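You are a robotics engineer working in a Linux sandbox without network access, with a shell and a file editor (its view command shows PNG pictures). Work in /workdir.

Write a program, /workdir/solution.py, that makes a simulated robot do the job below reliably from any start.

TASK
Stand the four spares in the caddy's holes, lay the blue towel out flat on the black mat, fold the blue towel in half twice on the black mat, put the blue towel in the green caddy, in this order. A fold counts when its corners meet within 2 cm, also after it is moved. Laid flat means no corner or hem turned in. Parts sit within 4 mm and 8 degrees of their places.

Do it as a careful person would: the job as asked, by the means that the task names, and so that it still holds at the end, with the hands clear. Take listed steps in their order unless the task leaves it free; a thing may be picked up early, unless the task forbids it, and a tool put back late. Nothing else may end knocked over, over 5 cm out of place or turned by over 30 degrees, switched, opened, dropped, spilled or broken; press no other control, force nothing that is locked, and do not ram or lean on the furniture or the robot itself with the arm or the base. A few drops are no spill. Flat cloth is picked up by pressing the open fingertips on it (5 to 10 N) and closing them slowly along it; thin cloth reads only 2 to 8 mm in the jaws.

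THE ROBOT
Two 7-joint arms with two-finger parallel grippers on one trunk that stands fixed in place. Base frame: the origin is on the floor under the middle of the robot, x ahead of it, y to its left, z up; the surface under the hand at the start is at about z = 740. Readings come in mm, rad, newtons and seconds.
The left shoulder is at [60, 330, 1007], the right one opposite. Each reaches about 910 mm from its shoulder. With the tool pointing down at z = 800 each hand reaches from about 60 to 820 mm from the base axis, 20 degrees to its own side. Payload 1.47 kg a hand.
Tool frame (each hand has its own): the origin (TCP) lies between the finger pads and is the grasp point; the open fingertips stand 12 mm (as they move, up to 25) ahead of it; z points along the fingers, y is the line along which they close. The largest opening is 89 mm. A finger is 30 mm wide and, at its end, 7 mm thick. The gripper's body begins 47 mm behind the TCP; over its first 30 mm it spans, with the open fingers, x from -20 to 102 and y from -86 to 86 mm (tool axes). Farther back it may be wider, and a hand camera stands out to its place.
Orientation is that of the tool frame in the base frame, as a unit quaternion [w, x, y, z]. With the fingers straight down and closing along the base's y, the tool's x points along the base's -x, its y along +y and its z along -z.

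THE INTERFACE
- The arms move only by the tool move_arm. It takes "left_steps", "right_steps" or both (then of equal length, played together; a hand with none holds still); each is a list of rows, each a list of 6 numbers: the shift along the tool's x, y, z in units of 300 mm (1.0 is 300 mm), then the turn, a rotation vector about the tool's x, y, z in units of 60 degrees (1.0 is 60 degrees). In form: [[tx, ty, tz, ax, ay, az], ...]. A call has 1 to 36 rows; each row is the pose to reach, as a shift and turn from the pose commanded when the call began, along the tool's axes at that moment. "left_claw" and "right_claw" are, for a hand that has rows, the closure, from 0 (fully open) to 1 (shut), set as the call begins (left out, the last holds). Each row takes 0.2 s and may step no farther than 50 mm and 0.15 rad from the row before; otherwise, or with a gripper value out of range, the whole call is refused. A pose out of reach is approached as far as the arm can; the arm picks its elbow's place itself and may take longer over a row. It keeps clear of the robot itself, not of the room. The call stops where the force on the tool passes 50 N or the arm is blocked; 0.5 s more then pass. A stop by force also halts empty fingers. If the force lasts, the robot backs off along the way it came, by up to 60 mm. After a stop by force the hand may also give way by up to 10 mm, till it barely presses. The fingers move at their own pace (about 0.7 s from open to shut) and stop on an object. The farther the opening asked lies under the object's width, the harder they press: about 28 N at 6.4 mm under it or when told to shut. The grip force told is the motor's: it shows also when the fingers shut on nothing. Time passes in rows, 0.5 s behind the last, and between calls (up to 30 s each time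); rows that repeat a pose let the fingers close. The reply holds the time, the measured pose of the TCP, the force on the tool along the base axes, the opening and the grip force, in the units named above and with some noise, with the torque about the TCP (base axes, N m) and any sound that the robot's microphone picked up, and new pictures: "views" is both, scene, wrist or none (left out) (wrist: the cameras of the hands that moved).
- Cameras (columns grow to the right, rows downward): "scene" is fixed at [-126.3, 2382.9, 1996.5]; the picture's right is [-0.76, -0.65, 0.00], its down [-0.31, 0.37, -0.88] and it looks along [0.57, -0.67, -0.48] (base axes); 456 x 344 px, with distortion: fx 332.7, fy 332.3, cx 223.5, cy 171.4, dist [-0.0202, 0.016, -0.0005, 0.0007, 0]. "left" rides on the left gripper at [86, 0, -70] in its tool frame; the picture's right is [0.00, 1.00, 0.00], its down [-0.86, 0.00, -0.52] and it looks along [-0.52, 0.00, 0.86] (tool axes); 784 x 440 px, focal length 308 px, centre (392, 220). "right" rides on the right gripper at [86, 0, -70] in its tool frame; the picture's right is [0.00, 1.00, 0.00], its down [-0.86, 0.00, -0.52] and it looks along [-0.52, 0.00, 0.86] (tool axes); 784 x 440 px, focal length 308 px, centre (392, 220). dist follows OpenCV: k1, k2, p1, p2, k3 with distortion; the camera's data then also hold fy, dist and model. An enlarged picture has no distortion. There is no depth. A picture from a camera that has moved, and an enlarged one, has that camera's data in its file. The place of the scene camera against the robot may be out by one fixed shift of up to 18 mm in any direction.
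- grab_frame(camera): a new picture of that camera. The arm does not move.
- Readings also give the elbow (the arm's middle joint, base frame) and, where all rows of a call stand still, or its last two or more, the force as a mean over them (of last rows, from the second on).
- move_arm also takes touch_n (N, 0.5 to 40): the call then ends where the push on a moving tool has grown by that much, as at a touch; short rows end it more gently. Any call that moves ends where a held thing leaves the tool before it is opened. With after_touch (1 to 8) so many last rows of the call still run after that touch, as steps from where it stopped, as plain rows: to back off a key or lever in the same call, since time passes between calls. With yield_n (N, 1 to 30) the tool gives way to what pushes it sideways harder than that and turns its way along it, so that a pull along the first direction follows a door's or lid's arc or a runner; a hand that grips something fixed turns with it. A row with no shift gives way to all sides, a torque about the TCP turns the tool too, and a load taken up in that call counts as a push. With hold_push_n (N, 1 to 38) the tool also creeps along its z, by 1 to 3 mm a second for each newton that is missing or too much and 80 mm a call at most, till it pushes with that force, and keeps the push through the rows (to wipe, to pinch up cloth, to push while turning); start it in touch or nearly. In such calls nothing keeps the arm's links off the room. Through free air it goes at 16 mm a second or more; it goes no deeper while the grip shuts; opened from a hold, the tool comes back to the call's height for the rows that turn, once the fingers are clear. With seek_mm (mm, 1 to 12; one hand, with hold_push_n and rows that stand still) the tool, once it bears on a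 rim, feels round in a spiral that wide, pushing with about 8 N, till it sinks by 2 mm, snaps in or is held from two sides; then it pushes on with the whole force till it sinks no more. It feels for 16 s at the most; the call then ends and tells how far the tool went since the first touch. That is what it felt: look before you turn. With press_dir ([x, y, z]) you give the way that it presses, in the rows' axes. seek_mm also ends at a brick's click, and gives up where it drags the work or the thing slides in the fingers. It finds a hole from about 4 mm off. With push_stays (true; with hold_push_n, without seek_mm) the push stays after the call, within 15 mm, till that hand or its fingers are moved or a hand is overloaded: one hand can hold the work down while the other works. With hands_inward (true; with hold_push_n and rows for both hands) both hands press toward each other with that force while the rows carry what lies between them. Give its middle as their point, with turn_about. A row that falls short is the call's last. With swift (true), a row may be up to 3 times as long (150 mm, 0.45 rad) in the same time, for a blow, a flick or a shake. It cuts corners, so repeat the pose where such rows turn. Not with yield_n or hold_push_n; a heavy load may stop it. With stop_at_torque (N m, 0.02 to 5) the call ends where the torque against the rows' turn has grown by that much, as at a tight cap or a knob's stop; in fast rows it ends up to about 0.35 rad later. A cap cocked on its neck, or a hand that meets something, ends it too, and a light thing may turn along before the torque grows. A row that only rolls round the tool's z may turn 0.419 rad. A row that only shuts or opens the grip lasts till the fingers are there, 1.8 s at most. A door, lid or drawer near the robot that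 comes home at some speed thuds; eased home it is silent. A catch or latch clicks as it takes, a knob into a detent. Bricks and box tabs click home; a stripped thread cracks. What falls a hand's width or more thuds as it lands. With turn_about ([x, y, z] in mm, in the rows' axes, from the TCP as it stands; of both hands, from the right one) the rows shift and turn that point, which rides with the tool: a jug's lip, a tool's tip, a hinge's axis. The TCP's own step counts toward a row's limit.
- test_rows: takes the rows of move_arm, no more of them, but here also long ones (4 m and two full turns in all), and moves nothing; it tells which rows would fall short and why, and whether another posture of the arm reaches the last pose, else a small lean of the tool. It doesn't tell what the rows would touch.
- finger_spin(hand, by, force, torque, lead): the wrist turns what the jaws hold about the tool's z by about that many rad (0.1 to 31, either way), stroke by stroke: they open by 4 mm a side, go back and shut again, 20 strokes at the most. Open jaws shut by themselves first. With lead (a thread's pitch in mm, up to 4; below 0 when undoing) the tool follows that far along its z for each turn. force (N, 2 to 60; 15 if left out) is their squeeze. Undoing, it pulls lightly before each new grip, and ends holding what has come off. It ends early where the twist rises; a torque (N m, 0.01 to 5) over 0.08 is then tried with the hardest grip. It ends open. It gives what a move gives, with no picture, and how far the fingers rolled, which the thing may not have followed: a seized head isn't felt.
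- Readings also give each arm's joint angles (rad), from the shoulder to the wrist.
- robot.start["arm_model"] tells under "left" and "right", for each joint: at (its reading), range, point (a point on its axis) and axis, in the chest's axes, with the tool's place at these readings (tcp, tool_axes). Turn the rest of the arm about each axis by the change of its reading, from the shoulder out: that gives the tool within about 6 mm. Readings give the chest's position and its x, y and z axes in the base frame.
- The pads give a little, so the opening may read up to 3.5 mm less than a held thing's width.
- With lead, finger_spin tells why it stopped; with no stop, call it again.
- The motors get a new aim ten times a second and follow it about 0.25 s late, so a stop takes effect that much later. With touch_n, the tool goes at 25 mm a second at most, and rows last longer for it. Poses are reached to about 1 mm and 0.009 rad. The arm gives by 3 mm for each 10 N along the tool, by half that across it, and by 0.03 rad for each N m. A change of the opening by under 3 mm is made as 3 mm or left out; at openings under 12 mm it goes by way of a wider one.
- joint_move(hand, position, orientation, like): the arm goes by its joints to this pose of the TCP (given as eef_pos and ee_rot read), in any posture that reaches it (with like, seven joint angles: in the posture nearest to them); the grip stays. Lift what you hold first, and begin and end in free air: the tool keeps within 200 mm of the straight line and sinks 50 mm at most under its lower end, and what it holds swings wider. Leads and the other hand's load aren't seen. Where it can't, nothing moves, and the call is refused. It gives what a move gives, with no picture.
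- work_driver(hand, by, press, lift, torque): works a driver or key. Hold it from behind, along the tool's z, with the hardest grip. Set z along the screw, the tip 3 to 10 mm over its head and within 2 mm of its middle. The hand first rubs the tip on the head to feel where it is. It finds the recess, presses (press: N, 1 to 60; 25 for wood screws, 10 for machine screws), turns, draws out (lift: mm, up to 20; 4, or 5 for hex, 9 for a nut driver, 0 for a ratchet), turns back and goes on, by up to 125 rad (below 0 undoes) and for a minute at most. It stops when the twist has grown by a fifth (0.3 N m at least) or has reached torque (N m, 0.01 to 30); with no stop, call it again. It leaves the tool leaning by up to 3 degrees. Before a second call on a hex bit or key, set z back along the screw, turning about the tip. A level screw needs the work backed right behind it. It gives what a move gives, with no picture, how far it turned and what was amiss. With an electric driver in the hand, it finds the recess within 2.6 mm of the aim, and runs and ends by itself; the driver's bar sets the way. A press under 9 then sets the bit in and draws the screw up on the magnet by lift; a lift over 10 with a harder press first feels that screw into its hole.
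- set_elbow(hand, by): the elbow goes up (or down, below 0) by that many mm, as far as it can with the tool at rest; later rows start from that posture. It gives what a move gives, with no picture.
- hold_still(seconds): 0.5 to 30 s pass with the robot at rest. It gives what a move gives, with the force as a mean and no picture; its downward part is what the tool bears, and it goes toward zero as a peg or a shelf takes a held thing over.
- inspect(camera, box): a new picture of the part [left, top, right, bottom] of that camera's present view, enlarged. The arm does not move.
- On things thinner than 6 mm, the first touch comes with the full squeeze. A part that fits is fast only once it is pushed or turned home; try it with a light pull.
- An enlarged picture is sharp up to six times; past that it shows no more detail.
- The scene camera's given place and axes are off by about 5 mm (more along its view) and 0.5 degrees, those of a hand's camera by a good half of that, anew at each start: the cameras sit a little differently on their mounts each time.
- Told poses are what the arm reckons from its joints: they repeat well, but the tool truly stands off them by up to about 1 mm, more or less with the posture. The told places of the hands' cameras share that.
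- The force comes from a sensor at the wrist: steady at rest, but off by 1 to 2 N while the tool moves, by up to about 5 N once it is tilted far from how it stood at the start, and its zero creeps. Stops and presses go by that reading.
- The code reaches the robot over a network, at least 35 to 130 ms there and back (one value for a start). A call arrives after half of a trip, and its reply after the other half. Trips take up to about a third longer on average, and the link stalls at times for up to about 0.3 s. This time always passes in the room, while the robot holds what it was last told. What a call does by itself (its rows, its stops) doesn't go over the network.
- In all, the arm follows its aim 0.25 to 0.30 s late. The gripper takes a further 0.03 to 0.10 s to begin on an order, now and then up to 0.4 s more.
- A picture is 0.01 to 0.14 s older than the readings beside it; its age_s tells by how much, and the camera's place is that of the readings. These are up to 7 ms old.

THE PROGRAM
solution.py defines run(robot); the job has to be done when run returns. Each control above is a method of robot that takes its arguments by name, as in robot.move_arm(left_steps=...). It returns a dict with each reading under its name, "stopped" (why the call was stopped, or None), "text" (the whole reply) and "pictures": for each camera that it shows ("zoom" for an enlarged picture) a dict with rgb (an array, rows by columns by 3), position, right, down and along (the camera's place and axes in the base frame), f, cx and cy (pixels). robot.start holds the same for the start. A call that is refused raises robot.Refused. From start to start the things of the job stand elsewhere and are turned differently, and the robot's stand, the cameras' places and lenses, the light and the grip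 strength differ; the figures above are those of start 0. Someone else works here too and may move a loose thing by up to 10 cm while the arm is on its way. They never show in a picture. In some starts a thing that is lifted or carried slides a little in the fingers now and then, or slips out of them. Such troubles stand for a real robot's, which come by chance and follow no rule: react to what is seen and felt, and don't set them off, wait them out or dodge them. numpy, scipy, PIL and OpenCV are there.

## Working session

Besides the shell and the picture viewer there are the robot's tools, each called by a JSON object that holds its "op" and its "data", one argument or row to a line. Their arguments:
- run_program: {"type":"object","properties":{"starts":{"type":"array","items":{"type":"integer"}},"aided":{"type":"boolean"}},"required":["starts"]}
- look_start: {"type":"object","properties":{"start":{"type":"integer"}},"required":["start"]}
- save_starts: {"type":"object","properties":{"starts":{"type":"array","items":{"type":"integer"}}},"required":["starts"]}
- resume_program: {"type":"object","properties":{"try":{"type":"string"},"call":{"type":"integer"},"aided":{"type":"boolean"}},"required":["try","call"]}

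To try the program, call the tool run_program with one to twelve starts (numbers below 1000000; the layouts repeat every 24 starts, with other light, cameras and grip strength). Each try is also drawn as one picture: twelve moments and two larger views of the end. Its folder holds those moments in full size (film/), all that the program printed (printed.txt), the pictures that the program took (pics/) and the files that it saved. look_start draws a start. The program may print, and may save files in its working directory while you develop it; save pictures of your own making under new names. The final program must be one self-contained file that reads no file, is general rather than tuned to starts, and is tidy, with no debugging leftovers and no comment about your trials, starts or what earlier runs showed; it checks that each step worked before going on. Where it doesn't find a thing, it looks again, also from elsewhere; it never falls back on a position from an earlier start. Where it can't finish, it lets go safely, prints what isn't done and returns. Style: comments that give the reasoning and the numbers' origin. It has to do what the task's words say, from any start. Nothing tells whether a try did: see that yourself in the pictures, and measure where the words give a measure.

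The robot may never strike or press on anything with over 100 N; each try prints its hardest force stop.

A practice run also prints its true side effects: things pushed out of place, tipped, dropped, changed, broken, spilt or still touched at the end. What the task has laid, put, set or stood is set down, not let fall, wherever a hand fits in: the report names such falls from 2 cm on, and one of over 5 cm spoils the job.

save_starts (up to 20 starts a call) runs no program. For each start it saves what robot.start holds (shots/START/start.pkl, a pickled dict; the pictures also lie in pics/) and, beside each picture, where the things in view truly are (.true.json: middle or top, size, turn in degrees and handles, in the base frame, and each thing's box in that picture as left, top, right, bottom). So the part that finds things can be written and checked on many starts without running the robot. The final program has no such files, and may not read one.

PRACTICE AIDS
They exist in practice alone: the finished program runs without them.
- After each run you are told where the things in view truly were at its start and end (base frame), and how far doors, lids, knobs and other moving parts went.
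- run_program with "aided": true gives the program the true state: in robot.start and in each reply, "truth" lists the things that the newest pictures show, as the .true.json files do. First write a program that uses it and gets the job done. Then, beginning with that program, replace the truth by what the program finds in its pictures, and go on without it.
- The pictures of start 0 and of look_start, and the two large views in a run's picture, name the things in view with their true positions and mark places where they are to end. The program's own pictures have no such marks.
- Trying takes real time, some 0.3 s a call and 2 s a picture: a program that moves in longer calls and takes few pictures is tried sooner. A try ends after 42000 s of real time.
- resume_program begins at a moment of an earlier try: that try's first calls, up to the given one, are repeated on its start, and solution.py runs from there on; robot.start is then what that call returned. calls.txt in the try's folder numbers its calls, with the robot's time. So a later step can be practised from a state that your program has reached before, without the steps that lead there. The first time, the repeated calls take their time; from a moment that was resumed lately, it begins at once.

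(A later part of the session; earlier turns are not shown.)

```bash
cd /workdir/src; cat d_4fold.py
```

```text
# ---------------------------------------------------------------------------------- folding

# The second fold needs a grip on both layers, and a pinch takes only the upper one. So the first
# fold is laid askew, with one open corner over the table's edge, where it can be taken by its faces.
SKEW = 21                                # the least that keeps the other half on the mat
OVERHANG = 35


def look_closely(rig, point, layers):
    """The rectangle round the folded towel, heading across its length, and the part of it that is filled."""
    stand_by(rig, 'left')
    for offset in ELSEWHERE / 2:
        rig.posture('right', looking(at_height(point, MAT + 300) - [70, 0, 0] + offset))
        rig.grip('right', WIDE)
        shape = find_towel(rig.view('right'), around(point, 420), MAT + 2.5 * layers)
        if shape is not None:
            box = Box.around(shape.outline, SKEW)
            keep(shape.view, 'close'); towel(); note('box', box, shape.area * LENGTH * WIDTH / box.length / box.width * 100); gaps('fold%d' % (layers // 2))  #DBG
            return box
    raise Setback('the towel is not to be seen')


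def check_fold(box, length, width):
    """Layers that have shifted make the outline larger. Well folded, it reads 10 to 16 mm over size."""
    if not (-4 < box.length - length < 22 and -16 < box.width - width < 26):
        raise Setback(f'the fold came out {box.width:.0f} by {box.length:.0f} mm')


def fold_once(rig, bench, shape):
    """Pinches up the towel's middle line, so that its halves hang side by side, and lays them down."""
    box = Box.around([corner.point for corner in shape.corners])
    spots = []
    for side in (1, -1):
        ends = sorted(shape.corners, key=lambda corner: -side * box.local(corner.point)[1])[:2]
        spots.append(np.mean([corner.point for corner in ends], 0) - 17 * side * toward(box.heading + 90))
    grips = grips_at(rig, spots)
    if grips is None:
        raise Setback('the middle of the towel is out of reach')
    pinch(rig, grips)
    rig.move(abreast(rig, box, distance(*spots) - 15, (0, 175, 0)))
    span = stretch(rig, LENGTH)
    hems = Box(front_of(bench, -20).point(LENGTH / 2 * toward(SKEW)[1] - OVERHANG), SKEW, 0, 0)
    # The hems touch down 15 mm early and are drawn to their place, which lines them up.
    rig.move(abreast(rig, hems, span, (-25, 160, 0), (-15, 135, -5)), rest=2)
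    rig.move(abreast(rig, hems, span, (62, 70, -10), (WIDTH / 2 - 5, 38, -15)), step=20)
    check_cloth(rig, HANDS)
    release(rig, HANDS)
    strip = look_closely(rig, hems.point(WIDTH / 4), 2)
    check_fold(strip, WIDTH / 2, LENGTH)
    return strip


# The way of the corner as the left half turns over like a page: to the left of the fold (1 is where
# it starts), across the strip, up, and the hand's turn and lean.
# - The arc is flattened, to leave the other half in peace.
# - On the way down the free side sags and touches first, so the corner leads and draws it straight.
# - The hand starts 29 degrees off level, for the forearm to clear the trunk. It ends 38 degrees
#   off level and 18 short of the half turn, for the camera to clear the caddy.
PAGE_TURN = ((1, 0, 0, 0, 61), (0.96, 0, 35, 15, 66), (0.87, 0, 68, 30, 71), (0.5, 0, 118, 60, 80), (0, 0, 137, 90, 90),
             (-0.5, 20, 115, 120, 90), (-0.75, 40, 85, 140, 95), (-0.9, 42, 45, 152, 115), (-0.95, 30, 22, 160, 128),
             (-0.97, 0, 18, 162, 128))


def turning(strip, edge, stage, lift=0., opening=0., back=0.):
    """The right hand's pose at a stage of the page turn.

    It is given by the tip of the finger that starts under the cloth, `back` from the table's edge.
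    """
    left, ahead, up, angle, lean = stage
    across, reach = toward(strip.heading), LENGTH / 2 - 14
    ahead += (edge - back - strip.point(0, reach)[0]) / across[0]
    axes = turn(across, angle) @ tool(strip.heading - 15, lean, -90)
    return strip.point(ahead, left * reach, TABLE + 2 + up + lift) - axes @ [0, -opening / 2, finger_length(opening)], axes


def take_corner(rig, strip, edge):
    """Scoops up the corner that droops over the table's edge and grips it; returns how far back from the edge."""
    def pose(lift, opening, back):
        return turning(strip, edge, PAGE_TURN[0], lift, opening, back)

    for back in (13, 17, 9):
        rig.move({'right': [pose(40, 75, 50), pose(-42, 75, 50)]}, 75)
        # Drawing back as it rises, the finger straightens the cloth rather than rucking it.
        rig.move({'right': [pose(-42, 75, 3), pose(-28, 75, 3), pose(0, 75, back)]}, step=5, touch_n=4)
        if not rig.stopped:
            for opening in (50, 25, 0):
                rig.move({'right': pose(0, opening, back)}, opening, rest=2)
            note('held', back, rig.opening('right')); towel()  #DBG
            if EMPTY < rig.opening('right') < 6:      # two layers read 3 mm, a crumpled corner 10
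                return back
            rig.move({'right': pose(0, 25, back)}, 25, rest=2)
        rig.move({'right': pose(-10, 25, 55)}, step=15)
    raise Setback('the corner at the edge could not be gripped')


def fold_again(rig, bench, strip):
    """Turns the left half over on to the right half by its open corner."""
    # The wrist has to bend up, and does so safely only in the plane of the arm.
    high = front_of(bench, 85).point(-10, 0, MAT + 210)
    rig.posture('right', outstretched('right', high, 25))
    rig.move({'right': outstretched('right', high, 65)})
    try:
        back = take_corner(rig, strip, bench.edge)
        rig.move({'right': [turning(strip, bench.edge, stage, back=back) for stage in PAGE_TURN[1:]]}, step=20)
        note('turned', rig.opening('right'), rig.reply['right_elbow'], rig.reply['right_ft_force']); towel()  #DBG
        check_cloth(rig, ['right'])
    finally:
        rig.grip('right', 14)
        clear = rig.position('right') - 40 * rig.axes('right')[:, 2]
        rig.move({'right': [(clear, None), (at_height(clear, MAT + 150), None),
                            outstretched('right', high, 65), outstretched('right', high, 25)]})
    pile = look_closely(rig, strip.point(0, -LENGTH / 4), 4)
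    check_fold(pile, WIDTH / 2, LENGTH / 2)
    return pile


def compartment_of(caddy):
    """The caddy's floor, from its near wall to its block."""
    return Box(caddy.box.point(-27), caddy.box.heading, caddy.box.length - 64, caddy.box.width - 8)


def carry(rig, pile, floor):
    """Takes the folded towel by its closed end and lays it in the caddy, the open end first."""
    inward = -toward(pile.heading + 90)
    scrape(rig, pile.point(0, pile.width / 2), inward)
    if rig.opening('right') < 4.5:                    # all four layers, doubled, read 7 mm
        raise Setback('the hand has only a part of the folded towel')
    hanging = LENGTH / 2 - 45
    axes = tool(floor.heading + 90)

    def route(*stages):
        return {'right': [(floor.point(floor.length / 2 - back, 0, CADDY_FLOOR + finger_length(0) + height), axes)
                          for back, height in stages]}

    rig.move({'right': [(at_height(rig.position('right') + hanging * inward, MAT + hanging + 80), None), (None, axes)]}, step=20)
    rig.move(route((48, hanging + 70), (28, hanging + 35)), step=25, rest=3)
    towel('over')  #DBG
    # The layers hang up to 45 mm apart. Drawn on by 25 mm after they are down, they line up again.
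    rig.move(route((28, hanging - 5), (98, hanging / 2 - 10), (hanging + 53, 14)), step=15)
    check_cloth(rig, ['right'])
    release(rig, ['right'], SCRAPE)


def look_into(rig, floor):
    """The towel's shape in the caddy, or None."""
    rig.posture('right', looking(floor.point(-40, 0, MAT + 300)))
    rig.grip('right', WIDE)
    shape = find_towel(rig.view('right'), floor._replace(width=floor.width + 60), CADDY_FLOOR + 10)
    if shape: keep(shape.view, 'in'); towel(); note('box', Box.around(shape.outline, 90)); gaps('in')  #DBG
    return shape


def fetch_back(rig, floor):
    """Takes the towel out of the caddy again, if it is there; returns where it was let go."""
    shape = look_into(rig, floor)
    if shape is None:
        return None
    spots = [floor.point(ahead, left) for ahead in range(-60, 41, 10) for left in range(-30, 31, 10)]
    pinch(rig, {'right': (max(spots, key=shape.depth), tool(floor.heading + 90))})
    rig.move({'right': (at_height(rig.position('right'), MAT + 360), None)})
    return lay_in_row(rig, 'right')


def stow_towel(rig, bench, steps):
    """Spreads, folds and stows the towel; whatever goes wrong after the spreading, it starts afresh."""
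    held, floor = None, None
    for _ in range(6):
        try:
            held = floor and fetch_back(rig, floor) or held
        except Setback as setback:
            recover(rig, bench, setback)
            continue
        steps.clear()
        shape = spread(rig, bench, held)
        try:
            steps.append('laid flat')
            pile = fold_again(rig, bench, fold_once(rig, bench, shape))
            steps.append('folded')
            floor = compartment_of(search(rig, find_caddy, 'the caddy'))
            note('floor', floor)  #DBG
            carry(rig, pile, floor)
            shape = look_into(rig, floor)
            if shape is None or not floor.holds(shape.outline, 5).all():
                raise Setback('the towel is not wholly in the caddy')
            check_fold(Box.around(shape.outline, floor.heading + 90), WIDTH / 2, LENGTH / 2)
            steps.append('put in the caddy')
            return
        except Setback as setback:
            held = recover(rig, bench, setback)
    raise Setback('the towel would not stay folded')
```

```bash
cd /workdir/src; cat b_find.py c_spares.py
```

```text
# ---------------------------------------------------------------------------------- finding things

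# rings: (radius, height) of the coloured part of the body. hole: its width in the caddy's block.
# grip: how far above its foot a spare is taken, near its top so that the fingers clear the block.
Spare = namedtuple('Spare', 'name colour width height rings hole grip')
TUBE = Spare('tube spanner', None, 22, 70, ((11, 0), (11, 70)), 23.3, 60)
POT = Spare('grease pot', 'blue', 41, 54, ((20, 7), (20.5, 54)), 41.3, 48)
CARTON = Spare('plug carton', 'yellow', 24, 75, ((17, 0), (17, 75)), 25.5, 63)
PHIAL = Spare('oil phial', 'orange', 32, 84, ((16, 0), (16, 61), (11, 67)), 33.4, 59)
# The narrow gaps between the holes suit this order best.
SPARES = (TUBE, POT, CARTON, PHIAL)

# foot: the middle of the bottom face. heading: of a side if it stands, of its top if it lies.
# misfit: how far (mm) the outline seen is from the one expected.
Place = namedtuple('Place', 'foot heading lying misfit')
Caddy = namedtuple('Caddy', 'box block holes')   # the box heads toward the block's end
Bench = namedtuple('Bench', 'mat edge')          # edge: the x of the table's near edge


def find_mat(view):
    """The mat is the large patch darker than the table (0.6 times as bright) and without colour."""
    grid = np.stack(np.meshgrid(np.arange(400., 1000, 2), np.arange(-500., 400, 2), [MAT]), -1)[:, :, 0]
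    pixels = view.pixels(grid)
    grey, saturation = sample(view.grey, pixels), sample(view.saturation, pixels)
    plain = view.inside(pixels) & (saturation < 0.2)
    ahead = plain & (pixels[..., 1] < 250)         # the fingers begin below this row
    limit = cv2.threshold(grey[ahead].clip(0, 255).astype(np.uint8), 0, 255, cv2.THRESH_OTSU)[0]
    level = np.median(grey[ahead & (grey < limit)])
    found = patches(opened(plain & (grey < 1.28 * level) & (grey > 0.72 * level), 15), 150 ** 2)
    if found:
        mat = Box.around((found[0] - .5) * 2 + grid[0, 0, :2])
        if area_of(found[0]) * 4 > 0.7 * mat.length * mat.width:
            return mat


def find_edge(view, mat):
    """The table's near edge is the sharpest change of colour before the mat, seen between the fingers."""
    near = mat.point(-mat.length / 2)[0]
    xs = np.arange(near - 80, near - 10)
    pixels = view.pixels([[(x, view.eye[1] + y, TABLE) for y in range(-90, 91, 4)] for x in xs])
    profile = np.array([np.median(sample(np.log(view.rgb[..., channel] + 10), pixels), 1) for channel in range(3)])
    return xs[np.linalg.norm(gaussian_filter1d(profile, 1.5, order=1), axis=0).argmax()]


def white_balance(view, area):
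    """The gains that make an area grey on the whole."""
    grid = [area.point(ahead * area.length, left * area.width)
            for ahead in np.linspace(-0.2, 0.4, 20) for left in np.linspace(-0.4, 0.4, 30)]
    pixels = view.pixels(grid)
    columns, rows = pixels[view.inside(pixels)].astype(int).T
    colour = np.median(view.rgb[rows, columns], 0)
    return colour.mean() / colour


def find_caddy(view):
    """The green tray, and the wooden block across one end of it."""
    green = opened(view.mask('green'), 2)
    found = patches(cv2.dilate(green, np.ones((3, 3))), 2000)
    if not found or not view.inside(found[0]).all():
        return None
    box = Box.around(view.on_level(found[0], CADDY_RIM))
    if box.width > box.length:
        box = Box.around(view.on_level(found[0], CADDY_RIM), box.heading + 90)
    rows, columns = np.nonzero(opened(view.mask('wood') & (view.saturation < COLOURS['orange'][2])))
    wood = view.on_level(np.c_[columns, rows] + .5, BLOCK_TOP)
    wood = wood[box.holds(wood)]
    if len(wood) < 200:
        return None
    if np.median(box.local(wood)[:, 0]) < 0:
        box = box._replace(heading=wrap(box.heading + 180))
    # The block takes up the last 60 mm of the tray.
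    return Caddy(box, Box(box.point(box.length / 2 - 32), box.heading, 60, box.width), {})


def outline_of(spare, width, heading, count=32):
    """Points along the outline of a spare's cross-section, or of its hole."""
    ring = circle(width / 2, count)
    if spare is CARTON:
        ring = (ring * (width / 2) / np.abs(ring).max(1, keepdims=True)) @ turn(UP, -heading)[:2, :2]
    return np.c_[ring, np.zeros(count)]


def contrast(view, image, centres, outer, inner):
    """How much higher the image is on the outer outline than on the inner, all the way round.

    It is the mean of the two weakest of eight sectors, so a mere arc of an edge does not count.
    """
    step = sample(image, view.pixels(centres[:, None] + outer)) - sample(image, view.pixels(centres[:, None] + inner))
    return np.sort(step.reshape(len(centres), 8, -1).mean(2), 1)[:, :2].mean(1)


def best_spot(score, box, z, step=1.5):
    """Where in the box the score is highest: first on a grid, then to a fifth of a millimetre."""
    def grid(reach_ahead, reach_left, step):
        ahead, left = np.meshgrid(np.arange(-reach_ahead, reach_ahead, step), np.arange(-reach_left, reach_left, step))
        return np.c_[ahead.ravel(), left.ravel(), 0 * left.ravel()] @ turn(UP, -box.heading)

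    spots = box.point(z=z) + grid(box.length / 2, box.width / 2, step)
    spots = spots[score(spots).argmax()] + grid(3, 3, 0.2)
    scores = score(spots)
    return spots[scores >= scores.max() - 0.1 * abs(scores.max())].mean(0), scores.max()


def find_hole(view, caddy, spare):
    """The middle of the spare's hole: the spot with wood all round an outline of its size."""
    wood = np.log(view.rgb[..., 0] + 10)          # the block's top is redder and lighter than any hole
    outer, inner = (outline_of(spare, spare.hole + more, caddy.box.heading) for more in (3, -3))
    hole, score = best_spot(lambda spots: contrast(view, wood, spots, outer, inner), caddy.block, BLOCK_TOP)
    DBG['hole'] = score  #DBG
    return hole if score > 0.25 else None


def body_points(spare, foot, heading, lying):
    """Points on the rims of a spare's coloured body."""
    if spare is CARTON:
        section = circle(1, 4, 45)
    else:
        section = circle(1, 24)
    points = np.vstack([np.c_[radius * section, np.full(len(section), z)] for radius, z in spare.rings])
    return foot + points @ (turn(UP, heading) @ turn([0, 1, 0], 90 * lying)).T


def middle_of(spare, place):
    return place.foot + spare.height / 2 * (toward(place.heading) if place.lying else UP)


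def fit_body(view, spare, pixels):
    """The standing or lying place whose outline matches that of these pixels best.

    Convex outlines are compared by how far they reach in each of 24 directions.
    """
    ways = circle(1, 24)
    reach = (pixels @ ways.T).max(0) + 0.5
    rough = view.on_level((pixels.min(0) + pixels.max(0)) / 2, MAT + 25)
    scale = (view.eye[2] - MAT - 25) / view.focal
    places = []
    for lying, heading in ((False, 0), (False, 45), (True, 0), (True, 60), (True, 120)):
        def place_of(values):
            foot = at_height(values, MAT)
            if lying:
                foot += spare.width / 2 * UP - spare.height / 2 * toward(values[2])
            return foot, values[2], lying

        def misfit(values):
            return scale * ((view.pixels(body_points(spare, *place_of(values))) @ ways.T).max(0) - reach)

        fit = least_squares(misfit, [*rough[:2], heading], loss='soft_l1', diff_step=None, max_nfev=25)
        places.append(Place(*place_of(fit.x), float(np.sqrt(np.mean(fit.fun ** 2)))))
    return min(places, key=lambda place: place.misfit)


def find_tube(view, area):
    """A standing tube shows as a bright ring round a dark bore."""
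    light = np.log(view.grey + 10)
    ring, bore, beside = (outline_of(TUBE, width, 0, 16) for width in (20, 13, 27))

    def score(spots):
        return np.minimum(contrast(view, light, spots, ring, bore), contrast(view, light, spots, ring, beside) + 0.3)

    top, strength = best_spot(score, area, MAT + TUBE.height, 2)
    DBG['tube'] = strength  #DBG
    return Place(at_height(top, MAT), 0., False, 0.) if strength > 0.35 else None


def find_spare(view, spare, area):
    """The spare's place within the area, or None."""
    if spare is TUBE:
        return find_tube(view, area)
    # The label parts a body's colour into pieces, which 25 mm of closing join again.
    mask = opened(view.mask(spare.colour), 2)
    gap = int(25 * view.focal / (view.eye[2] - MAT)) | 1
    joined = cv2.dilate(mask, cv2.getStructuringElement(cv2.MORPH_ELLIPSE, (gap, gap))) if spare is PHIAL else mask
    count, labels = cv2.connectedComponents(cv2.dilate(joined, np.ones((5, 5))))
    places = []
    for label in range(1, count):
        rows, columns = np.nonzero(mask & (labels == label))
        pixels = np.c_[columns, rows] + .5
        size = len(pixels) * ((view.eye[2] - MAT - 30) / view.focal) ** 2
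        if 150 < size < 9000 and area.holds(view.on_level(pixels.mean(0), MAT + 30)):
            places.append(fit_body(view, spare, pixels))
    return min((place for place in places if place.misfit < 12), key=lambda place: place.misfit, default=None)


# ---------------------------------------------------------------------------------- the bench

# From 430 mm up a camera takes in 600 by 1100 mm; its fingers hide only what is nearer than x = 540.
LOOKOUT = {hand: np.array([600., 200. * SIDE[hand], MAT + 430]) for hand in HANDS}
# Other viewpoints, as offsets from the first.
ELSEWHERE = np.array([[0, 0, 0], [70, 0, -40], [-40, 90, -20], [50, 170, -50], [40, -110, -30]], float)


def park(rig, hand):
    """Draws a hand back toward its shoulder, out of the other's way."""
    rig.move({hand: (np.array([450., 330. * SIDE[hand] - 60 * (hand == 'right') * SIDE[hand], 1120.]), tool(0, LOOK_DOWN))})


def look_from(rig, hand, eye, axes=tool(0, LOOK_DOWN), jaws=None):
    rig.move({hand: looking(eye, axes)}, jaws, rest=1)
    return rig.view(hand)


def search(rig, finder, what):
    """Applies a finder to the right camera's view of the bench, from one place after another."""
    for offset in ELSEWHERE:
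        found = finder(look_from(rig, 'right', LOOKOUT['right'] + offset, jaws=WIDE))
        if found is not None:
            return found
    raise Setback(f'{what} is not to be seen')


def set_up(rig):
    """Brings both cameras over the bench, calibrates them and returns the bench."""
    for hand in HANDS:
        rig.posture(hand, looking(LOOKOUT[hand]))
    views = {hand: rig.view(hand) for hand in HANDS}
    for hand in HANDS:
        rig.calibrate(hand, [View(rig.robot.start['pictures'][hand]), views[hand]])
    park(rig, 'left')
    # The bench as a whole is grey enough to find the mat by; the mat then gives the exact balance.
    rig.gains['right'] = white_balance(views['right'], around(LOOKOUT['right'] + [90, 150, 0], 400))
    mat = search(rig, find_mat, 'the mat')
    rig.gains = {hand: white_balance(views[hand], mat) for hand in HANDS}
    note('SETUP', repr(dict(mat=[mat.centre.round(1).tolist(), *np.round(mat[1:], 1).tolist()], shift={h: v.round(2).tolist() for h, v in rig.shift.items()}, gains={h: v.round(3).tolist() for h, v in rig.gains.items()})))  #DBG
    return Bench(mat, find_edge(rig.view('right'), mat))


# ---------------------------------------------------------------------------------- the spares

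LEAN = 25                     # with this lean the arm reaches the block, and the camera sees the hole
CLEAR = MAT + 135             # at this height of the TCP the fingers pass over every standing spare
ROOM = 14                     # the jaws open this much wider than a spare to go down round it


def clearance(point, axes, opening, others):
    """The least gap between the gripper and other spares, given as {spare: place}."""
    # A finger is 8 mm thick at its tip and its links stand out more and more toward the body.
    shell = [(x, side * (opening / 2 + out), z) for side in (1, -1) for x in (-15, 0, 15)
             for z, out in ((20, 0), (20, 8), (0, 9), (-12, 14), (-25, 24), (-40, 40))]
    shell += [(x, y, z) for x in (-20, 20, 60, 102) for y in range(-60, 61, 30) for z in (-47, -77)]
    shell = point + np.array(shell) @ axes.T
    gap = 50.
    for spare, place in others.items():
        way = toward(place.heading) if place.lying else UP
        along = (shell - place.foot) @ way
        beside = np.linalg.norm(shell - place.foot - along[:, None] * way, axis=1) - spare.rings[-1][0] - 3 * (spare is PHIAL)
        gap = min(gap, np.maximum(beside, np.maximum(along - spare.height, -along)).min())
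    return gap


def grasp_of(spare, place, heading):
    """The spare is held by the ends of the pads, 14 mm ahead of the TCP."""
    axes = tool(heading, LEAN)
    return place.foot + spare.grip * UP - 14 * axes[:, 2], axes


def best_heading(rig, spare, place, others):
    """The heading that leaves the fingers most room, else the easiest, and that room."""
    easy = bearing('right', place.foot) / 2
    if spare is CARTON:
        headings = [wrap(place.heading, 90) + quarter for quarter in (-90, 0, 90)]
    else:
        headings = range(-40, 81, 10)
    rooms = {heading: clearance(*grasp_of(spare, place, heading), spare.width + ROOM, others)
             for heading in headings
             if -50 <= heading <= 85 and rig.reaches('right', grasp_of(spare, place, heading))}
    if not rooms:
        return easy, -50.
    heading = max(rooms, key=lambda heading: min(rooms[heading], 12) - 0.05 * abs(heading - easy))
    return heading, rooms[heading]


def pick(rig, spare, place, others):
    """Grips a standing spare. It is looked at again from close by, as it may have been moved."""
    heading = best_heading(rig, spare, place, others)[0]
    for _ in range(3):
        axes = tool(heading, LEAN)
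        view = look_from(rig, 'right', at_height(place.foot, CLEAR + 100), axes, spare.width + ROOM)
        seen = find_spare(view, spare, around(place.foot, 90))
        if seen is None or seen.lying:
            raise Setback(f'the {spare.name} no longer stands where it stood')
        moved, place = distance(seen.foot, place.foot), seen
        heading = best_heading(rig, spare, place, others)[0]
        if moved < 8:
            break
    point, axes = grasp_of(spare, place, heading)
    rig.move({'right': (at_height(point, CLEAR), axes)})
    rig.move({'right': (point, axes)}, step=5, touch_n=4)
    if rig.stopped:
        raise Setback(f'a finger met something beside the {spare.name}')
    view = rig.view('right')
    seen = find_spare(view, spare, around(place.foot, 30))
    if seen is None or distance(seen.foot, place.foot) > 5:
        keep(view, 'not between', [place.foot], true=False); note('not between', spare.name, place, seen)  #DBG
        raise Setback(f'the {spare.name} is not between the fingers')
    return place, close_on(rig, spare, place.foot)


def close_on(rig, spare, point):
    """Closes the jaws; returns where the given point of the spare then is in the tool's frame."""
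    # 3 mm under the width holds firmly and spares the carton.
    rig.grip('right', spare.width - 3)
    check_held(rig, spare)
    held = rig.axes('right').T @ (point - rig.position('right'))
    return held * [1, 0, 1]                        # the jaws have centred it


def check_held(rig, spare):
    if not -1.8 < rig.opening('right') - spare.width < 3:
        raise Setback(f'the {spare.name} is not in the jaws')


def lower_to_touch(rig, depth, force=3):
    rig.move({'right': (rig.position('right') - depth * UP, None)}, step=4, touch_n=force)


def insert(rig, spare, held, caddy):
    """Carries the held spare to its hole and lets it down to the caddy's floor; returns the hole."""
    # The carton has to be square to its hole. The tube's is next to the wall, which the wrist
    # keeps off by leaning toward it.
    axes = tool(caddy.box.heading - 20 * (spare is TUBE), LEAN)

    def over(point, z):
        return at_height(point, z) - axes @ held, axes

    def foot():
        return rig.position('right') + rig.axes('right') @ held

    high = MAT + PHIAL.height + 10
    front = -55 * toward(caddy.box.heading)
    hole = caddy.holes[spare]
    rig.rise('right', high - foot()[2])
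    rig.move({'right': [over(hole + front, high), over(hole + front, BLOCK_TOP + 25)]}, rest=2)
    check_held(rig, spare)
    hole = find_hole(rig.view('right'), Caddy(caddy.box, around(hole, 24), None), spare)
    if hole is None:
        return None
    rig.move({'right': [over(hole, BLOCK_TOP + 25), over(hole, BLOCK_TOP + 12)]}, rest=1)
    # The arm misses a pose by up to 1 mm and half a degree, and the hole is only 0.7 mm wider a side.
    rig.move({'right': (rig.position('right') + at_height(hole, BLOCK_TOP + 12) - foot(), None)}, rest=1)
    lower_to_touch(rig, foot()[2] - CADDY_FLOOR + 1.5)
    note('first touch', spare.name, foot() - hole, rig.opening('right'))  #DBG
    if rig.stopped and foot()[2] > CADDY_FLOOR + 6:
        check_held(rig, spare)
        rig.play({'right': [rig.pose('right')] * 4}, hold_push_n=6, seek_mm=4,
                 press_dir=(rig.axes('right').T @ -UP).tolist())
        note('seek', foot() - hole, str(rig.stopped)[30:100])  #DBG
    check_held(rig, spare)
    # It may have slid in the jaws, so half of the hole's depth is taken as being in.
    return hole if foot()[2] < BLOCK_TOP - 14 else None


def let_go(rig, spare, room=5):
    """Opens just enough to be free, as the gaps beside a seated spare are 14 mm, and draws off."""
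    rig.grip('right', spare.width + room)
    rig.move({'right': (at_height(rig.position('right'), CLEAR + 5), None)}, step=25)


def put_back(rig, spare, held, pose):
    """Stands the held spare where it was taken from, so that it can be gripped afresh."""
    high = pose[0][2] + PHIAL.height + 10
    rig.move({'right': [(at_height(rig.position('right'), high), None), (at_height(pose[0], high), pose[1]),
                        (pose[0] + 20 * UP, None)]})
    lower_to_touch(rig, 30)
    let_go(rig, spare, ROOM)


def seat(rig, spare, place, others, caddy):
    place, held = pick(rig, spare, place, others)
    taken = rig.pose('right')
    hole = insert(rig, spare, held, caddy)
    if hole is None:
        put_back(rig, spare, held, taken)
        raise Setback(f'the {spare.name} did not go into its hole')
    let_go(rig, spare)
    # From straight above only its top shows, and that has to lie over the hole.
    view = look_from(rig, 'right', at_height(hole, CLEAR + 108), tool(caddy.box.heading - 20 * (spare is TUBE), LEAN))
    seen = find_spare(view, spare, around(hole, 36))
    note('seated', spare.name, seen and (seen.foot - hole, seen.lying, seen.misfit))  #DBG
    if seen is None or seen.lying or distance(seen.foot[:2], hole[:2]) > 5:
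        keep(view, 'not seated')  #DBG
        raise Setback(f'the {spare.name} does not stand in its hole')


def survey_holes(rig):
    """Finds the caddy and, from close above its block, the holes that are empty."""
    caddy = search(rig, find_caddy, 'the caddy')
    view = look_from(rig, 'right', caddy.block.point(-40, 10, CLEAR + 125))
    holes = {spare: find_hole(view, caddy, spare) for spare in SPARES}
    return caddy._replace(holes={spare: hole for spare, hole in holes.items() if hole is not None})


def survey_spares(rig, mat, caddy, wanted):
    """Where the wanted spares are. They may have been moved 100 mm, or have fallen into the caddy."""
    area = mat._replace(length=mat.length + 40, width=mat.width + 160)
    places = {}

    def finder(view):
        for spare in wanted:
            place = places.get(spare) or find_spare(view, spare, area)
            if place:
                places[spare] = place
        keep(view, 'survey', [middle_of(s, p) for s, p in places.items()], true=False)  #DBG
        return places if len(places) == len(wanted) else None

    try:
        return search(rig, finder, 'a spare')
    except Setback:
        return places


def stand_spares(rig, mat):
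    """Seats one spare after another; returns the names of those that it could not."""
    wanted, caddy = list(SPARES), None
    for _ in range(16):
        try:
            caddy = caddy or survey_holes(rig)
            places = survey_spares(rig, mat, caddy, wanted)
            others = {spare: {s: p for s, p in places.items() if s is not spare} for spare in places}
            ready = [spare for spare in wanted if spare in places and spare in caddy.holes]
            if not ready:
                raise Setback('no spare with an empty hole is to be seen')
            # Take the first in order round which the fingers have 4 mm, else the one with most room.
            spare = max(ready, key=lambda s: min(best_heading(rig, s, places[s], others[s])[1], 4) - 50 * places[s].lying)
            seat(rig, spare, places[spare], others[spare], caddy)
            wanted.remove(spare)
        except Setback as setback:
            print(f'Trying again: {setback}.')
            note('SETBACK', setback)  #DBG
            caddy = None
            rig.grip('right', min(rig.opening('right') + 8, WIDE))
            rig.move({'right': (at_height(rig.position('right'), max(CLEAR + 40, rig.position('right')[2])), None)})
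        if not wanted:
            break
    return [spare.name for spare in wanted]
```

```bash
cd /workdir/src; cat d_1see.py d_2handle.py d_3spread.py
```

```text
# ---------------------------------------------------------------------------------- seeing the towel

LENGTH, WIDTH = 350., 250.
DIAGONAL = np.hypot(LENGTH, WIDTH)
CLOTH = MAT + 2.5                        # the top of one layer on the mat


class Corner(namedtuple('Corner', 'index tip point angle')):
    """A bend of an outline: its index and tip there, and the point where its two sides would meet."""

    @property
    def gap(self):
        return distance(self.tip, self.point)

    @property
    def square(self):
        """Whether it looks like one of the towel's own corners, if perhaps a curled one."""
        return abs(self.angle - 90) < 24 and self.gap < 14

    @property
    def sharp(self):
        """Turned in by as little as 20 mm, a corner falls 12 mm short of its point."""
        return abs(self.angle - 90) < 14 and self.gap < 8


# start, end: on the hem. inward: the way from it on to its cloth. whole: it has a square corner at both ends.
Hem = namedtuple('Hem', 'start end inward whole merit')


class Shape:
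    """The towel as it lies: its outline, counter-clockwise and a point a millimetre, and its corners."""

    def __init__(self, view, contour, level):
        points = view.on_level(np.vstack([contour[::2], contour[:1]]), level)
        if cv2.contourArea(np.float32(points[:, :2]), True) < 0:
            points = points[::-1]
        along = np.r_[0, np.cumsum(np.linalg.norm(np.diff(points, axis=0), axis=1))]
        self.view = view
        self.outline = np.array([np.interp(np.arange(along[-1]), along, column) for column in points.T]).T
        self.area = area_of(self.outline) / (LENGTH * WIDTH)
        self.middle = self.outline.mean(0)
        # A corner is where the outline turns outward by more than 45 degrees within 50 mm each way.
        ahead, behind = np.roll(self.outline, -50, 0) - self.outline, self.outline - np.roll(self.outline, 50, 0)
        bend = gaussian_filter1d(angle_from(behind, ahead), 8, mode='wrap')
        peaks = np.nonzero((bend > 45) & (bend == maximum_filter1d(bend, 81, mode='wrap')))[0]
        self.corners = [self.corner_at(index) for index in peaks]

    def along(self, index, steps):
        return self.outline[(index + np.asarray(steps)) % len(self.outline)]

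    def depth(self, point):
        """How far inside the outline a point is."""
        return cv2.pointPolygonTest(np.float32(self.outline[::4, :2]), (float(point[0]), float(point[1])), True)

    def corner_at(self, index):
        sides = []
        for way in (1, -1):
            points = self.along(index, way * np.arange(25, 70))
            direction = np.linalg.svd(points - points.mean(0), full_matrices=False)[2][0]
            sides.append((points.mean(0), direction * np.sign(direction @ (points[-1] - points[0]))))
        angle = angle_from(sides[0][1], sides[1][1]) % 360
        point = meeting_point(sides)[0] if 30 < angle < 150 else self.outline[index]
        steps = np.arange(-25, 26)
        index += steps[np.linalg.norm(self.along(index, steps) - point, axis=1).argmin()]
        return Corner(index, self.along(index, 0), point, angle)

    def hem_from(self, corner, way):
        """Follows the hem from a corner, forward (1) or back (-1) along the outline, while it runs straight."""
        points = self.along(corner.index, way * np.arange(400))
        steps = np.arange(40, 365)
        bend = way * angle_from(points[steps] - points[np.maximum(steps - 80, 8)], points[steps + 20] - points[steps])
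        last = np.argmax(np.r_[np.abs(bend[:-1]) > 30, True])
        end = points[steps[last] + 10]
        others = [other for other in self.corners if other.square and distance(other.tip, end) < 25]
        end, clarity = others[0].tip if others else end, 0.02
        if bend[last] < 0 and steps[last] < 200:
            end, clarity = self.hem_within(points[8], points[steps[last]], way)
        inward = way * toward(heading_of(end - corner.tip) + 90)
        return Hem(corner.tip, end, inward, bool(others), min(distance(corner.tip, end), 300) + 3000 * clarity)

    def hem_within(self, start, notch, way):
        """Where two hems cross, the upper one goes on over the cloth as a thin dark line.

        Returns its end and by what part it is darker; grain alone gives up to 0.004.
        """
        light = np.log(self.view.rgb[..., 1:].mean(2) + 10)
        dark = (cv2.GaussianBlur(light, (0, 0), 2.5) - cv2.GaussianBlur(light, (0, 0), 0.9)).clip(-0.02, 0.02)
        lines = []
        for angle in range(-12, 13):
            direction = toward(heading_of(notch - start) + angle)
            for aside in range(-4, 5, 2):
                points = notch + aside * np.cross(UP, direction) + np.arange(25, 105)[:, None] * direction
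                lines.append((sample(dark, self.view.pixels(points)).mean(), angle))
        clarity, angle = max(lines)
        if clarity < 0.005:
            return notch, 0.
        direction = toward(heading_of(notch - start) + angle)
        ends = notch + np.arange(0, LENGTH - distance(start, notch), 4)[:, None] * direction
        beside = [self.depth(end + 10 * way * np.cross(UP, direction)) > 0 for end in ends]
        return ends[max(np.argmin(beside + [False]) - 1, 0)], clarity


def find_towel(view, area, level=CLOTH):
    """The shape of the largest blue patch within the area, or None."""
    mask = opened(view.mask('towel'), 2)
    mask[rows, columns] = area.holds(view.on_level(np.c_[columns, rows] + .5, level))
    found = patches(mask, (60 * view.focal / (view.eye[2] - level)) ** 2)
    return Shape(view, found[0], level) if found else None


# ---------------------------------------------------------------------------------- handling cloth

EMPTY = 0.9                              # shut jaws read up to 0.4 mm; with one layer in them, 1.5 or more
PINCH = 42                               # jaws this wide raise a ridge; narrower ones slide over the cloth
SCRAPE = 68                              # four layers need this much to buckle in


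def touching(point, axes, opening):
    """The pose in which the fingertips' lowest edge is on the mat at the point."""
    edge = [-15 * np.sign(axes[2, 0]) * (abs(axes[2, 0]) > 0.05), 0, finger_length(opening)]
    return at_height(point, MAT) - axes @ edge, axes


def raised(pose, by):
    return pose[0] + by * UP, pose[1]


def reach_down(rig, hand, spot, heading):
    """The steepest orientation that reaches the spot with the jaws closing across a heading, or None.

    Both fingertips have to touch, so the tool can lean only along that heading; backward by
    little, as that brings the camera down. Far out, the heading has to give way toward the arm's.
    """
    toward_arm = wrap(bearing(hand, spot) - heading)
    for give, lean in ((0, 0), (0, 15), (0, -15), (0, 28), (25, 28), (50, 28), (75, 28)):
        axes = tool(heading + np.clip(toward_arm, -give, give), lean)
        if rig.reaches(hand, raised(touching(spot, axes, PINCH), 10)):
            return axes


def check_cloth(rig, hands):
    for hand in hands:
        if rig.opening(hand) < EMPTY:
            raise Setback(f'the {hand} hand has no cloth in it')


def gather(rig, spots, openings, force, still=np.zeros(3)):
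    """Presses the fingertips on the cloth at {hand: (point, axes)}, closes them along it and lifts it.

    The hands are so stiff that one layer more under a finger takes the other off the cloth, so at
    each of the openings they are tilted till both fingers bear. With `still`, the way from the TCP
    to one finger, the hand moves so that this finger stays where it is.
    """
    def load(hand):
        return np.array([rig.reply[hand + '_ft_force'], rig.reply[hand + '_ft_torque']])

    def press(opening, tilts, shift=0):
        rig.play({hand: [(rig.position(hand) + shift * still, rig.axes(hand) @ turn([1, 0, 0], tilt))] * 2
                  for hand, tilt in tilts.items()}, opening, hold_push_n=force)

    poses = {hand: touching(*spot, openings[0]) for hand, spot in spots.items()}
    rig.move({hand: [raised(pose, 110), raised(pose, 35)] for hand, pose in poses.items()}, openings[0], rest=2)
    free = {hand: load(hand) for hand in poses}
    rig.move({hand: raised(pose, 4) for hand, pose in poses.items()}, step=5, touch_n=force - 2)
    for opening, narrower in zip(openings, [*openings[1:], 0]):
        tilts = dict.fromkeys(poses, 0.)
        for _ in range(6 if opening > 35 else 1):
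            press(opening, tilts)
            for hand, tilt in tilts.items():
                push, torque = (load(hand) - free[hand]) @ rig.axes(hand)
                # Where the push acts: -1 and 1 are the two fingertips.
                where = (1000 * torque[0] + finger_length(opening) * push[1]) / max(-push[2], 2) / (opening / 2 + 3.5)
                tilt = -tilt / 2 if tilt * where < 0 else np.sign(where) * (abs(tilt) or 65 / opening)
                tilts[hand] = tilt * (abs(where) > 0.6)
                DBG.setdefault('lv', []).append('%s%.1f' % (hand[0], where))  #DBG
            if not any(tilts.values()):
                break
        note('level', opening, *DBG.pop('lv'), *[rig.axes(h)[2, 1] * 57.3 for h in poses], *[rig.position(h) for h in poses])  #DBG
        if opening in DBG.get('watch', ()): zoom(rig, list(poses)[0], 'o%d' % opening)  #DBG
        if still.any():
            press(None, dict.fromkeys(poses, 0.), (opening - narrower) / 2)
    press(0, dict.fromkeys(poses, 0.))
    rig.rise(list(spots), 15)
    note('pinch', [rig.opening(hand) for hand in spots]); towel('pinched')  #DBG
    check_cloth(rig, spots)


def pinch(rig, spots):
    """Takes up the top layer as a ridge."""
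    gather(rig, spots, [PINCH], 8)
    rig.rise(list(spots), 25)


def scrape(rig, edge, inward):
    """Takes up all layers at an edge with the right hand.

    One finger pins them, so that they cannot shift, while the other pushes the edge along the mat.
    """
    axes = turn(np.cross(inward, UP), 4) @ tool(wrap(heading_of(inward) - 90, 180))
    gather(rig, {'right': (edge + (SCRAPE / 2 - 7) * inward, axes)}, range(SCRAPE, 10, -10), 6, inward)


def drag(rig, spots, goals):
    """Slides the towel over the table under the fingertips, which unlike a pinch leaves no crease."""
    axes = tool(0, 15)
    poses = {hand: touching(spot, axes, PINCH) for hand, spot in spots.items()}
    rig.move({hand: [raised(pose, 110), raised(pose, 20)] for hand, pose in poses.items()}, PINCH)
    rig.move({hand: raised(pose, 3) for hand, pose in poses.items()}, step=5, touch_n=4)
    push = dict(hold_push_n=4, press_dir=(axes.T @ -UP).tolist())
    rig.play({hand: [rig.pose(hand)] * 2 for hand in spots}, **push)
    rig.move({hand: (rig.position(hand) + at_height(goals[hand] - spots[hand], 0), None) for hand in spots}, step=12, **push)
    rig.rise(list(spots), 70)


def shake(rig, hands, times=2):
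    """Jerks the cloth up and down by 100 mm, which shakes out folds that friction would keep."""
    rig.play({hand: [raised(rig.pose(hand), by) for by in (-100, -100, 0, 0) * times + (0, 0)] for hand in hands},
             swift=True)
    check_cloth(rig, hands)


def abreast(rig, base, span, *stages):
    """Routes for two hands side by side through (ahead of the base, height over the mat, lean) stages.

    The jaws close across the line between the hands; each camera stays on the side that it is on.
    """
    line = rig.position('left') - rig.position('right')
    return {hand: [(base.point(ahead, SIDE[hand] * span / 2, MAT + height),
                    tool(base.heading, lean, -90 * np.sign(rig.axes(hand)[:, 0] @ line))) for ahead, height, lean in stages]
            for hand in HANDS}


def front_of(bench, left=0.):
    """A base for two hands on the table's edge, before the middle of the mat."""
    return around((bench.edge, bench.mat.centre[1] + left), 0)


def stretch(rig, most):
    """Draws the hands apart till the cloth pulls with 3 N; returns the span that leaves it just slack."""
    more = (most - distance(*map(rig.position, HANDS))) / 2
    rig.move({hand: (rig.position(hand) + [0, SIDE[hand] * more, 0], None) for hand in HANDS}, step=5, touch_n=3)
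    check_cloth(rig, HANDS)
    note('span', distance(*map(rig.position, HANDS)), [rig.opening(hand) for hand in HANDS])  #DBG
    return distance(*map(rig.position, HANDS)) - 10


def release(rig, hands, opening=32):
    """Lets go and draws off; returns where."""
    points = [rig.position(hand) for hand in hands]
    rig.grip(hands, opening)
    rig.rise(hands, 70)
    return points


def stand_by(rig, hand):
    rig.posture(hand, outstretched(hand, (440, 310 * SIDE[hand], 1100), 25))


def look_at_towel(rig, mat):
    """The towel's shape, from where the open fingers hide nothing on the table."""
    area = mat._replace(centre=mat.point(0, 90), length=mat.length + 160, width=mat.width + 270)
    stand_by(rig, 'left')
    for offset in ELSEWHERE:
        rig.posture('right', looking(np.array([570, -60, MAT + 430]) + offset))
        rig.grip('right', WIDE)
        shape = find_towel(rig.view('right'), area)
        if shape is not None:
            keep(shape.view, 'towel', [c.point for c in shape.corners]); towel()  #DBG
            return shape
    raise Setback('the towel is not to be seen')


def lay_in_row(rig, hand):
    """Shakes out what one hand holds and draws it down across the mat; returns where it let go."""
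    rig.move({hand: [outstretched(hand, (620, rig.position(hand)[1], MAT + 330), 20),
                     outstretched(hand, (610, -150 * SIDE[hand], MAT + 360), 30)]})
    shake(rig, [hand])
    rig.move({hand: [outstretched(hand, (620, 70 * SIDE[hand], MAT + 80), 10),
                     outstretched(hand, (620, 130 * SIDE[hand], MAT + 45), 0)]})
    return release(rig, [hand])


def put_down(rig, bench):
    """Frees the hands after a setback. Cloth that hangs from them is laid on the mat first.

    Returns where they then let it go, or None if none was hanging.
    """
    low = [hand for hand in HANDS if rig.position(hand)[2] < MAT + 110]
    aloft = [hand for hand in HANDS if EMPTY < rig.opening(hand) < 20 and hand not in low]
    if low:
        rig.move({hand: (at_height(rig.position(hand), MAT + 35), None) for hand in low}, step=5, touch_n=3)
        release(rig, low)
    if len(aloft) == 2:
        span = min(distance(*map(rig.position, HANDS)), 300)
        rig.move(abreast(rig, front_of(bench, 45), span, (60, 370, 10), (80, 200, 10), (220, 45, 10)))
        return release(rig, HANDS)
    if aloft:
        stand_by(rig, OTHER[aloft[0]])
        return lay_in_row(rig, aloft[0])


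def recover(rig, bench, setback):
    """Reports a setback and puts the towel down, over again if that meets with one too."""
    print(f'Trying again: {setback}.')
    note('SETBACK', setback)  #DBG
    for _ in range(3):
        try:
            return put_down(rig, bench)
        except Setback as another:
            print(f'Trying again: {another}.')
            note('SETBACK2', another)  #DBG


# ---------------------------------------------------------------------------------- spreading

def within_reach(spot):
    """Both fingertips are on the table, and the hand is clear of the caddy and of the rack at the left."""
    return spot[0] > 502 and -262 < spot[1] < 215


def trail(rig, mat, shape, held):
    """Takes a heap up by its rim, far from where it was last held, and lays it down in a row."""
    hand = 'left' if shape.middle[1] > mat.centre[1] else 'right'
    spots = np.stack(np.meshgrid(np.arange(500., 900, 6), np.arange(-300., 300, 6)), -1).reshape(-1, 2)
    spots = [spot for spot in spots if within_reach(spot) and shape.depth(spot) > 20]
    away = np.mean(held, 0)[:2] if held else np.array([900., 300 * SIDE[hand]]) + DBG.get('jitter', 0)
    stand_by(rig, OTHER[hand])
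    for spot in sorted(spots, key=lambda spot: -distance(spot, away)):
        axes = reach_down(rig, hand, spot, bearing(hand, spot))
        if axes is not None:
            pinch(rig, {hand: (spot, axes)})
            return lay_in_row(rig, hand)
    raise Setback('the towel is out of reach')


def grips_at(rig, spots):
    """{hand: (spot, axes)} with the jaws closing across the line between two spots, if both hands get there.

    The ridge that they raise then runs from hand to hand, and the cloth hangs from it in one plane.
    """
    left, right = sorted(spots, key=lambda spot: -spot[1])
    # The wrists need 150 mm, and one hand cannot work behind the other.
    if distance(left, right) < 150 or left[1] - right[1] < 0.5 * distance(left, right):
        return None
    grips = {}
    for hand, spot in zip(HANDS, (left, right)):
        outward = heading_of(SIDE[hand] * (left - right))
        axes = reach_down(rig, hand, spot, outward)
        if axes is None and distance(left, right) > 300:       # there is room for a camera between the hands
            axes = reach_down(rig, hand, spot, outward + 180)
        if axes is None or not within_reach(spot):
            return None
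        grips[hand] = spot, axes
    return grips


def spot_near(shape, end, other, inward, margin):
    """Where to pinch near one end of a line: on the line, or just inside it if it is a hem."""
    way = unit(other - end)
    across = np.cross(UP, way) if inward is None else inward
    offsets = np.arange(-40 if inward is None else -8, 61, 2)
    for along in range(17 + margin, 70, 3):           # at 17 mm the finger is on the cloth with its whole width
        point = end + along * way
        on = [offset for offset in offsets if shape.depth(point + offset * across) > 0]
        if len(on) > 18:
            # The outer finger goes 5 mm inside a hem.
            first = on[0] if inward is None or on[0] > offsets[0] else 0
            return point + across * min(first + PINCH / 2 + 5 + margin if inward is not None else 10, (first + on[-1]) / 2)
    return end + 40 * way


def best_grips(rig, shape, held, margin):
    """Where the two hands should take the towel next, and the hem that this is, if it is one.

    What hung lowest at the last lay is a true corner and lies open; where it was held it may be
    bunched. Held by a hem that starts at such a corner, all the rest of the towel hangs free.
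    """
    def freshness(corner):
        return min(150, *(distance(corner.tip[:2], point[:2]) for point in held))

    hems = [shape.hem_from(corner, way) for corner in shape.corners if corner.square and freshness(corner) > 90
            for way in (1, -1)]
    # Held by a short hem, the towel would only come to lie lengthwise, with its long hems out of reach.
    hems = [hem for hem in hems if not (hem.whole and distance(hem.start, hem.end) < WIDTH + 12)]
    DBG['hems'] = hems  #DBG
    pairs = sorted(combinations(shape.corners, 2),
                   key=lambda pair: -distance(pair[0].tip, pair[1].tip) - sum(map(freshness, pair)) / 2)
    for line in sorted(hems, key=lambda hem: -hem.merit) + [Hem(a.tip, b.tip, None, False, 0) for a, b in pairs]:
        grips = grips_at(rig, [spot_near(shape, *ends, line.inward, margin)
                               for ends in ((line.start, line.end), (line.end, line.start))])
        if grips:
            return grips, line
    return None, None


def hang(rig, bench, grips):
    """Lifts the towel by two spots, shakes it and pulls it taut; returns the span of the hands."""
    pinch(rig, grips)
    rig.move(abreast(rig, front_of(bench, 65), distance(*map(rig.position, HANDS)) - 20, (110, 370, 10)))
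    span = stretch(rig, DIAGONAL)
    rig.move(abreast(rig, front_of(bench, 65), span - 15, (110, 370, 10)))
    shake(rig, HANDS)
    if DBG.get('scene'): scene('hung')  #DBG
    return stretch(rig, DIAGONAL)


def draw_on(rig, bench, span, whole):
    """Draws the hanging towel on over the table's edge, which strokes its lower corners open."""
    note('draw on')  #DBG
    # A long hem is held with a span of 320 mm. Any more has to stay off the caddy, any less within reach.
    base = front_of(bench, abs(span - 320) / 2)
    # From a whole hem the full width hangs down; from any other line, less.
    end = WIDTH + 15 if whole else WIDTH - 15
    rig.move(abreast(rig, base, span, (-60, 370, 0), (-60, 90, 0)), rest=2)
    rig.move(abreast(rig, base, span, (end - 90, 60, 8), (end, 34, 17 if whole else 10)), step=25)
    check_cloth(rig, HANDS)
    return release(rig, HANDS)


def far_corners(shape):
    """{hand: corner} for the two corners that are farthest from the robot."""
    corners = sorted(shape.corners, key=lambda corner: -corner.point[0])[:2]
    if len(corners) < 2:
        raise Setback('the towel shows no corners')
    return dict(zip(HANDS, sorted(corners, key=lambda corner: -corner.point[1])))


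def lay_flat(rig, bench, span):
    """Lays the towel down from its far hem toward the robot.

    The pinch has folded the held hem, so that is let go just past the table's edge, where it
    drops open. Then the towel is slid back on to the mat.
    """
    note('lay flat')  #DBG
    base = front_of(bench)
    rig.move(abreast(rig, base, span, (323, 290, 35), (323, 250, 35)), rest=2)
    rig.move(abreast(rig, base, span, (128, 80, 5), (-25, 55, 0), (-25, 26, 0)), step=25)
    check_cloth(rig, HANDS)
    release(rig, HANDS)
    mat = bench.mat
    corners = far_corners(look_at_towel(rig, mat))
    spots = {hand: corner.tip - [14, 36 * SIDE[hand], 0] for hand, corner in corners.items()}
    apart = distance(*spots.values())
    goals = {hand: mat.point(WIDTH + 5 - mat.length / 2, SIDE[hand] * apart / 2, CLOTH) for hand in HANDS}
    drag(rig, spots, goals)
    return list(goals.values())


def lies_flat(shape, mat):
    """Whether the towel is open, on the mat and crosswise. A hem turned in by 15 mm takes 4 percent off the area."""
    tips = [corner.tip for corner in shape.corners]
    return (shape.area > 0.99 and len(tips) == 4 and all(corner.sharp for corner in shape.corners)
            and mat.holds(tips, 5).all() and Box.around(tips).width > LENGTH - 20)


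def spread(rig, bench, held):
    """Lays the towel out again and again, each time by better spots, till it is flat; returns its shape."""
    misses, laid = 0, False
    for _ in range(DBG.get('rounds', 30)):
        shape = look_at_towel(rig, bench.mat)
        note('area', shape.area * 100, TRUTH.get('blue towel', {}).get('lies_open', 0) * 100, [(int(c.angle), int(c.gap)) for c in shape.corners], 'real', time.time() - DBG['t0'])  #DBG
        DBG.setdefault('areas', []).append(int(shape.area * 100))  #DBG
        if lies_flat(shape, bench.mat):
            return shape
        try:
            grips, line = best_grips(rig, shape, held, 4 * (misses % 4)) if held else (None, None)
            if grips is None:
                held, laid = trail(rig, bench.mat, shape, held), False
            else:
                show_grips(shape, grips)  #DBG
                span = hang(rig, bench, grips)
                # If laying it flat has just failed, it is turned over, to be taken by its other hem.
                whole = line.whole and span > LENGTH - 50
                laid = whole and not laid
                held = lay_flat(rig, bench, span) if laid else draw_on(rig, bench, span, whole)
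            misses = 0
        except Setback as setback:
            held, misses = recover(rig, bench, setback) or held, misses + 1
    raise Setback('the towel would not lie flat')
```

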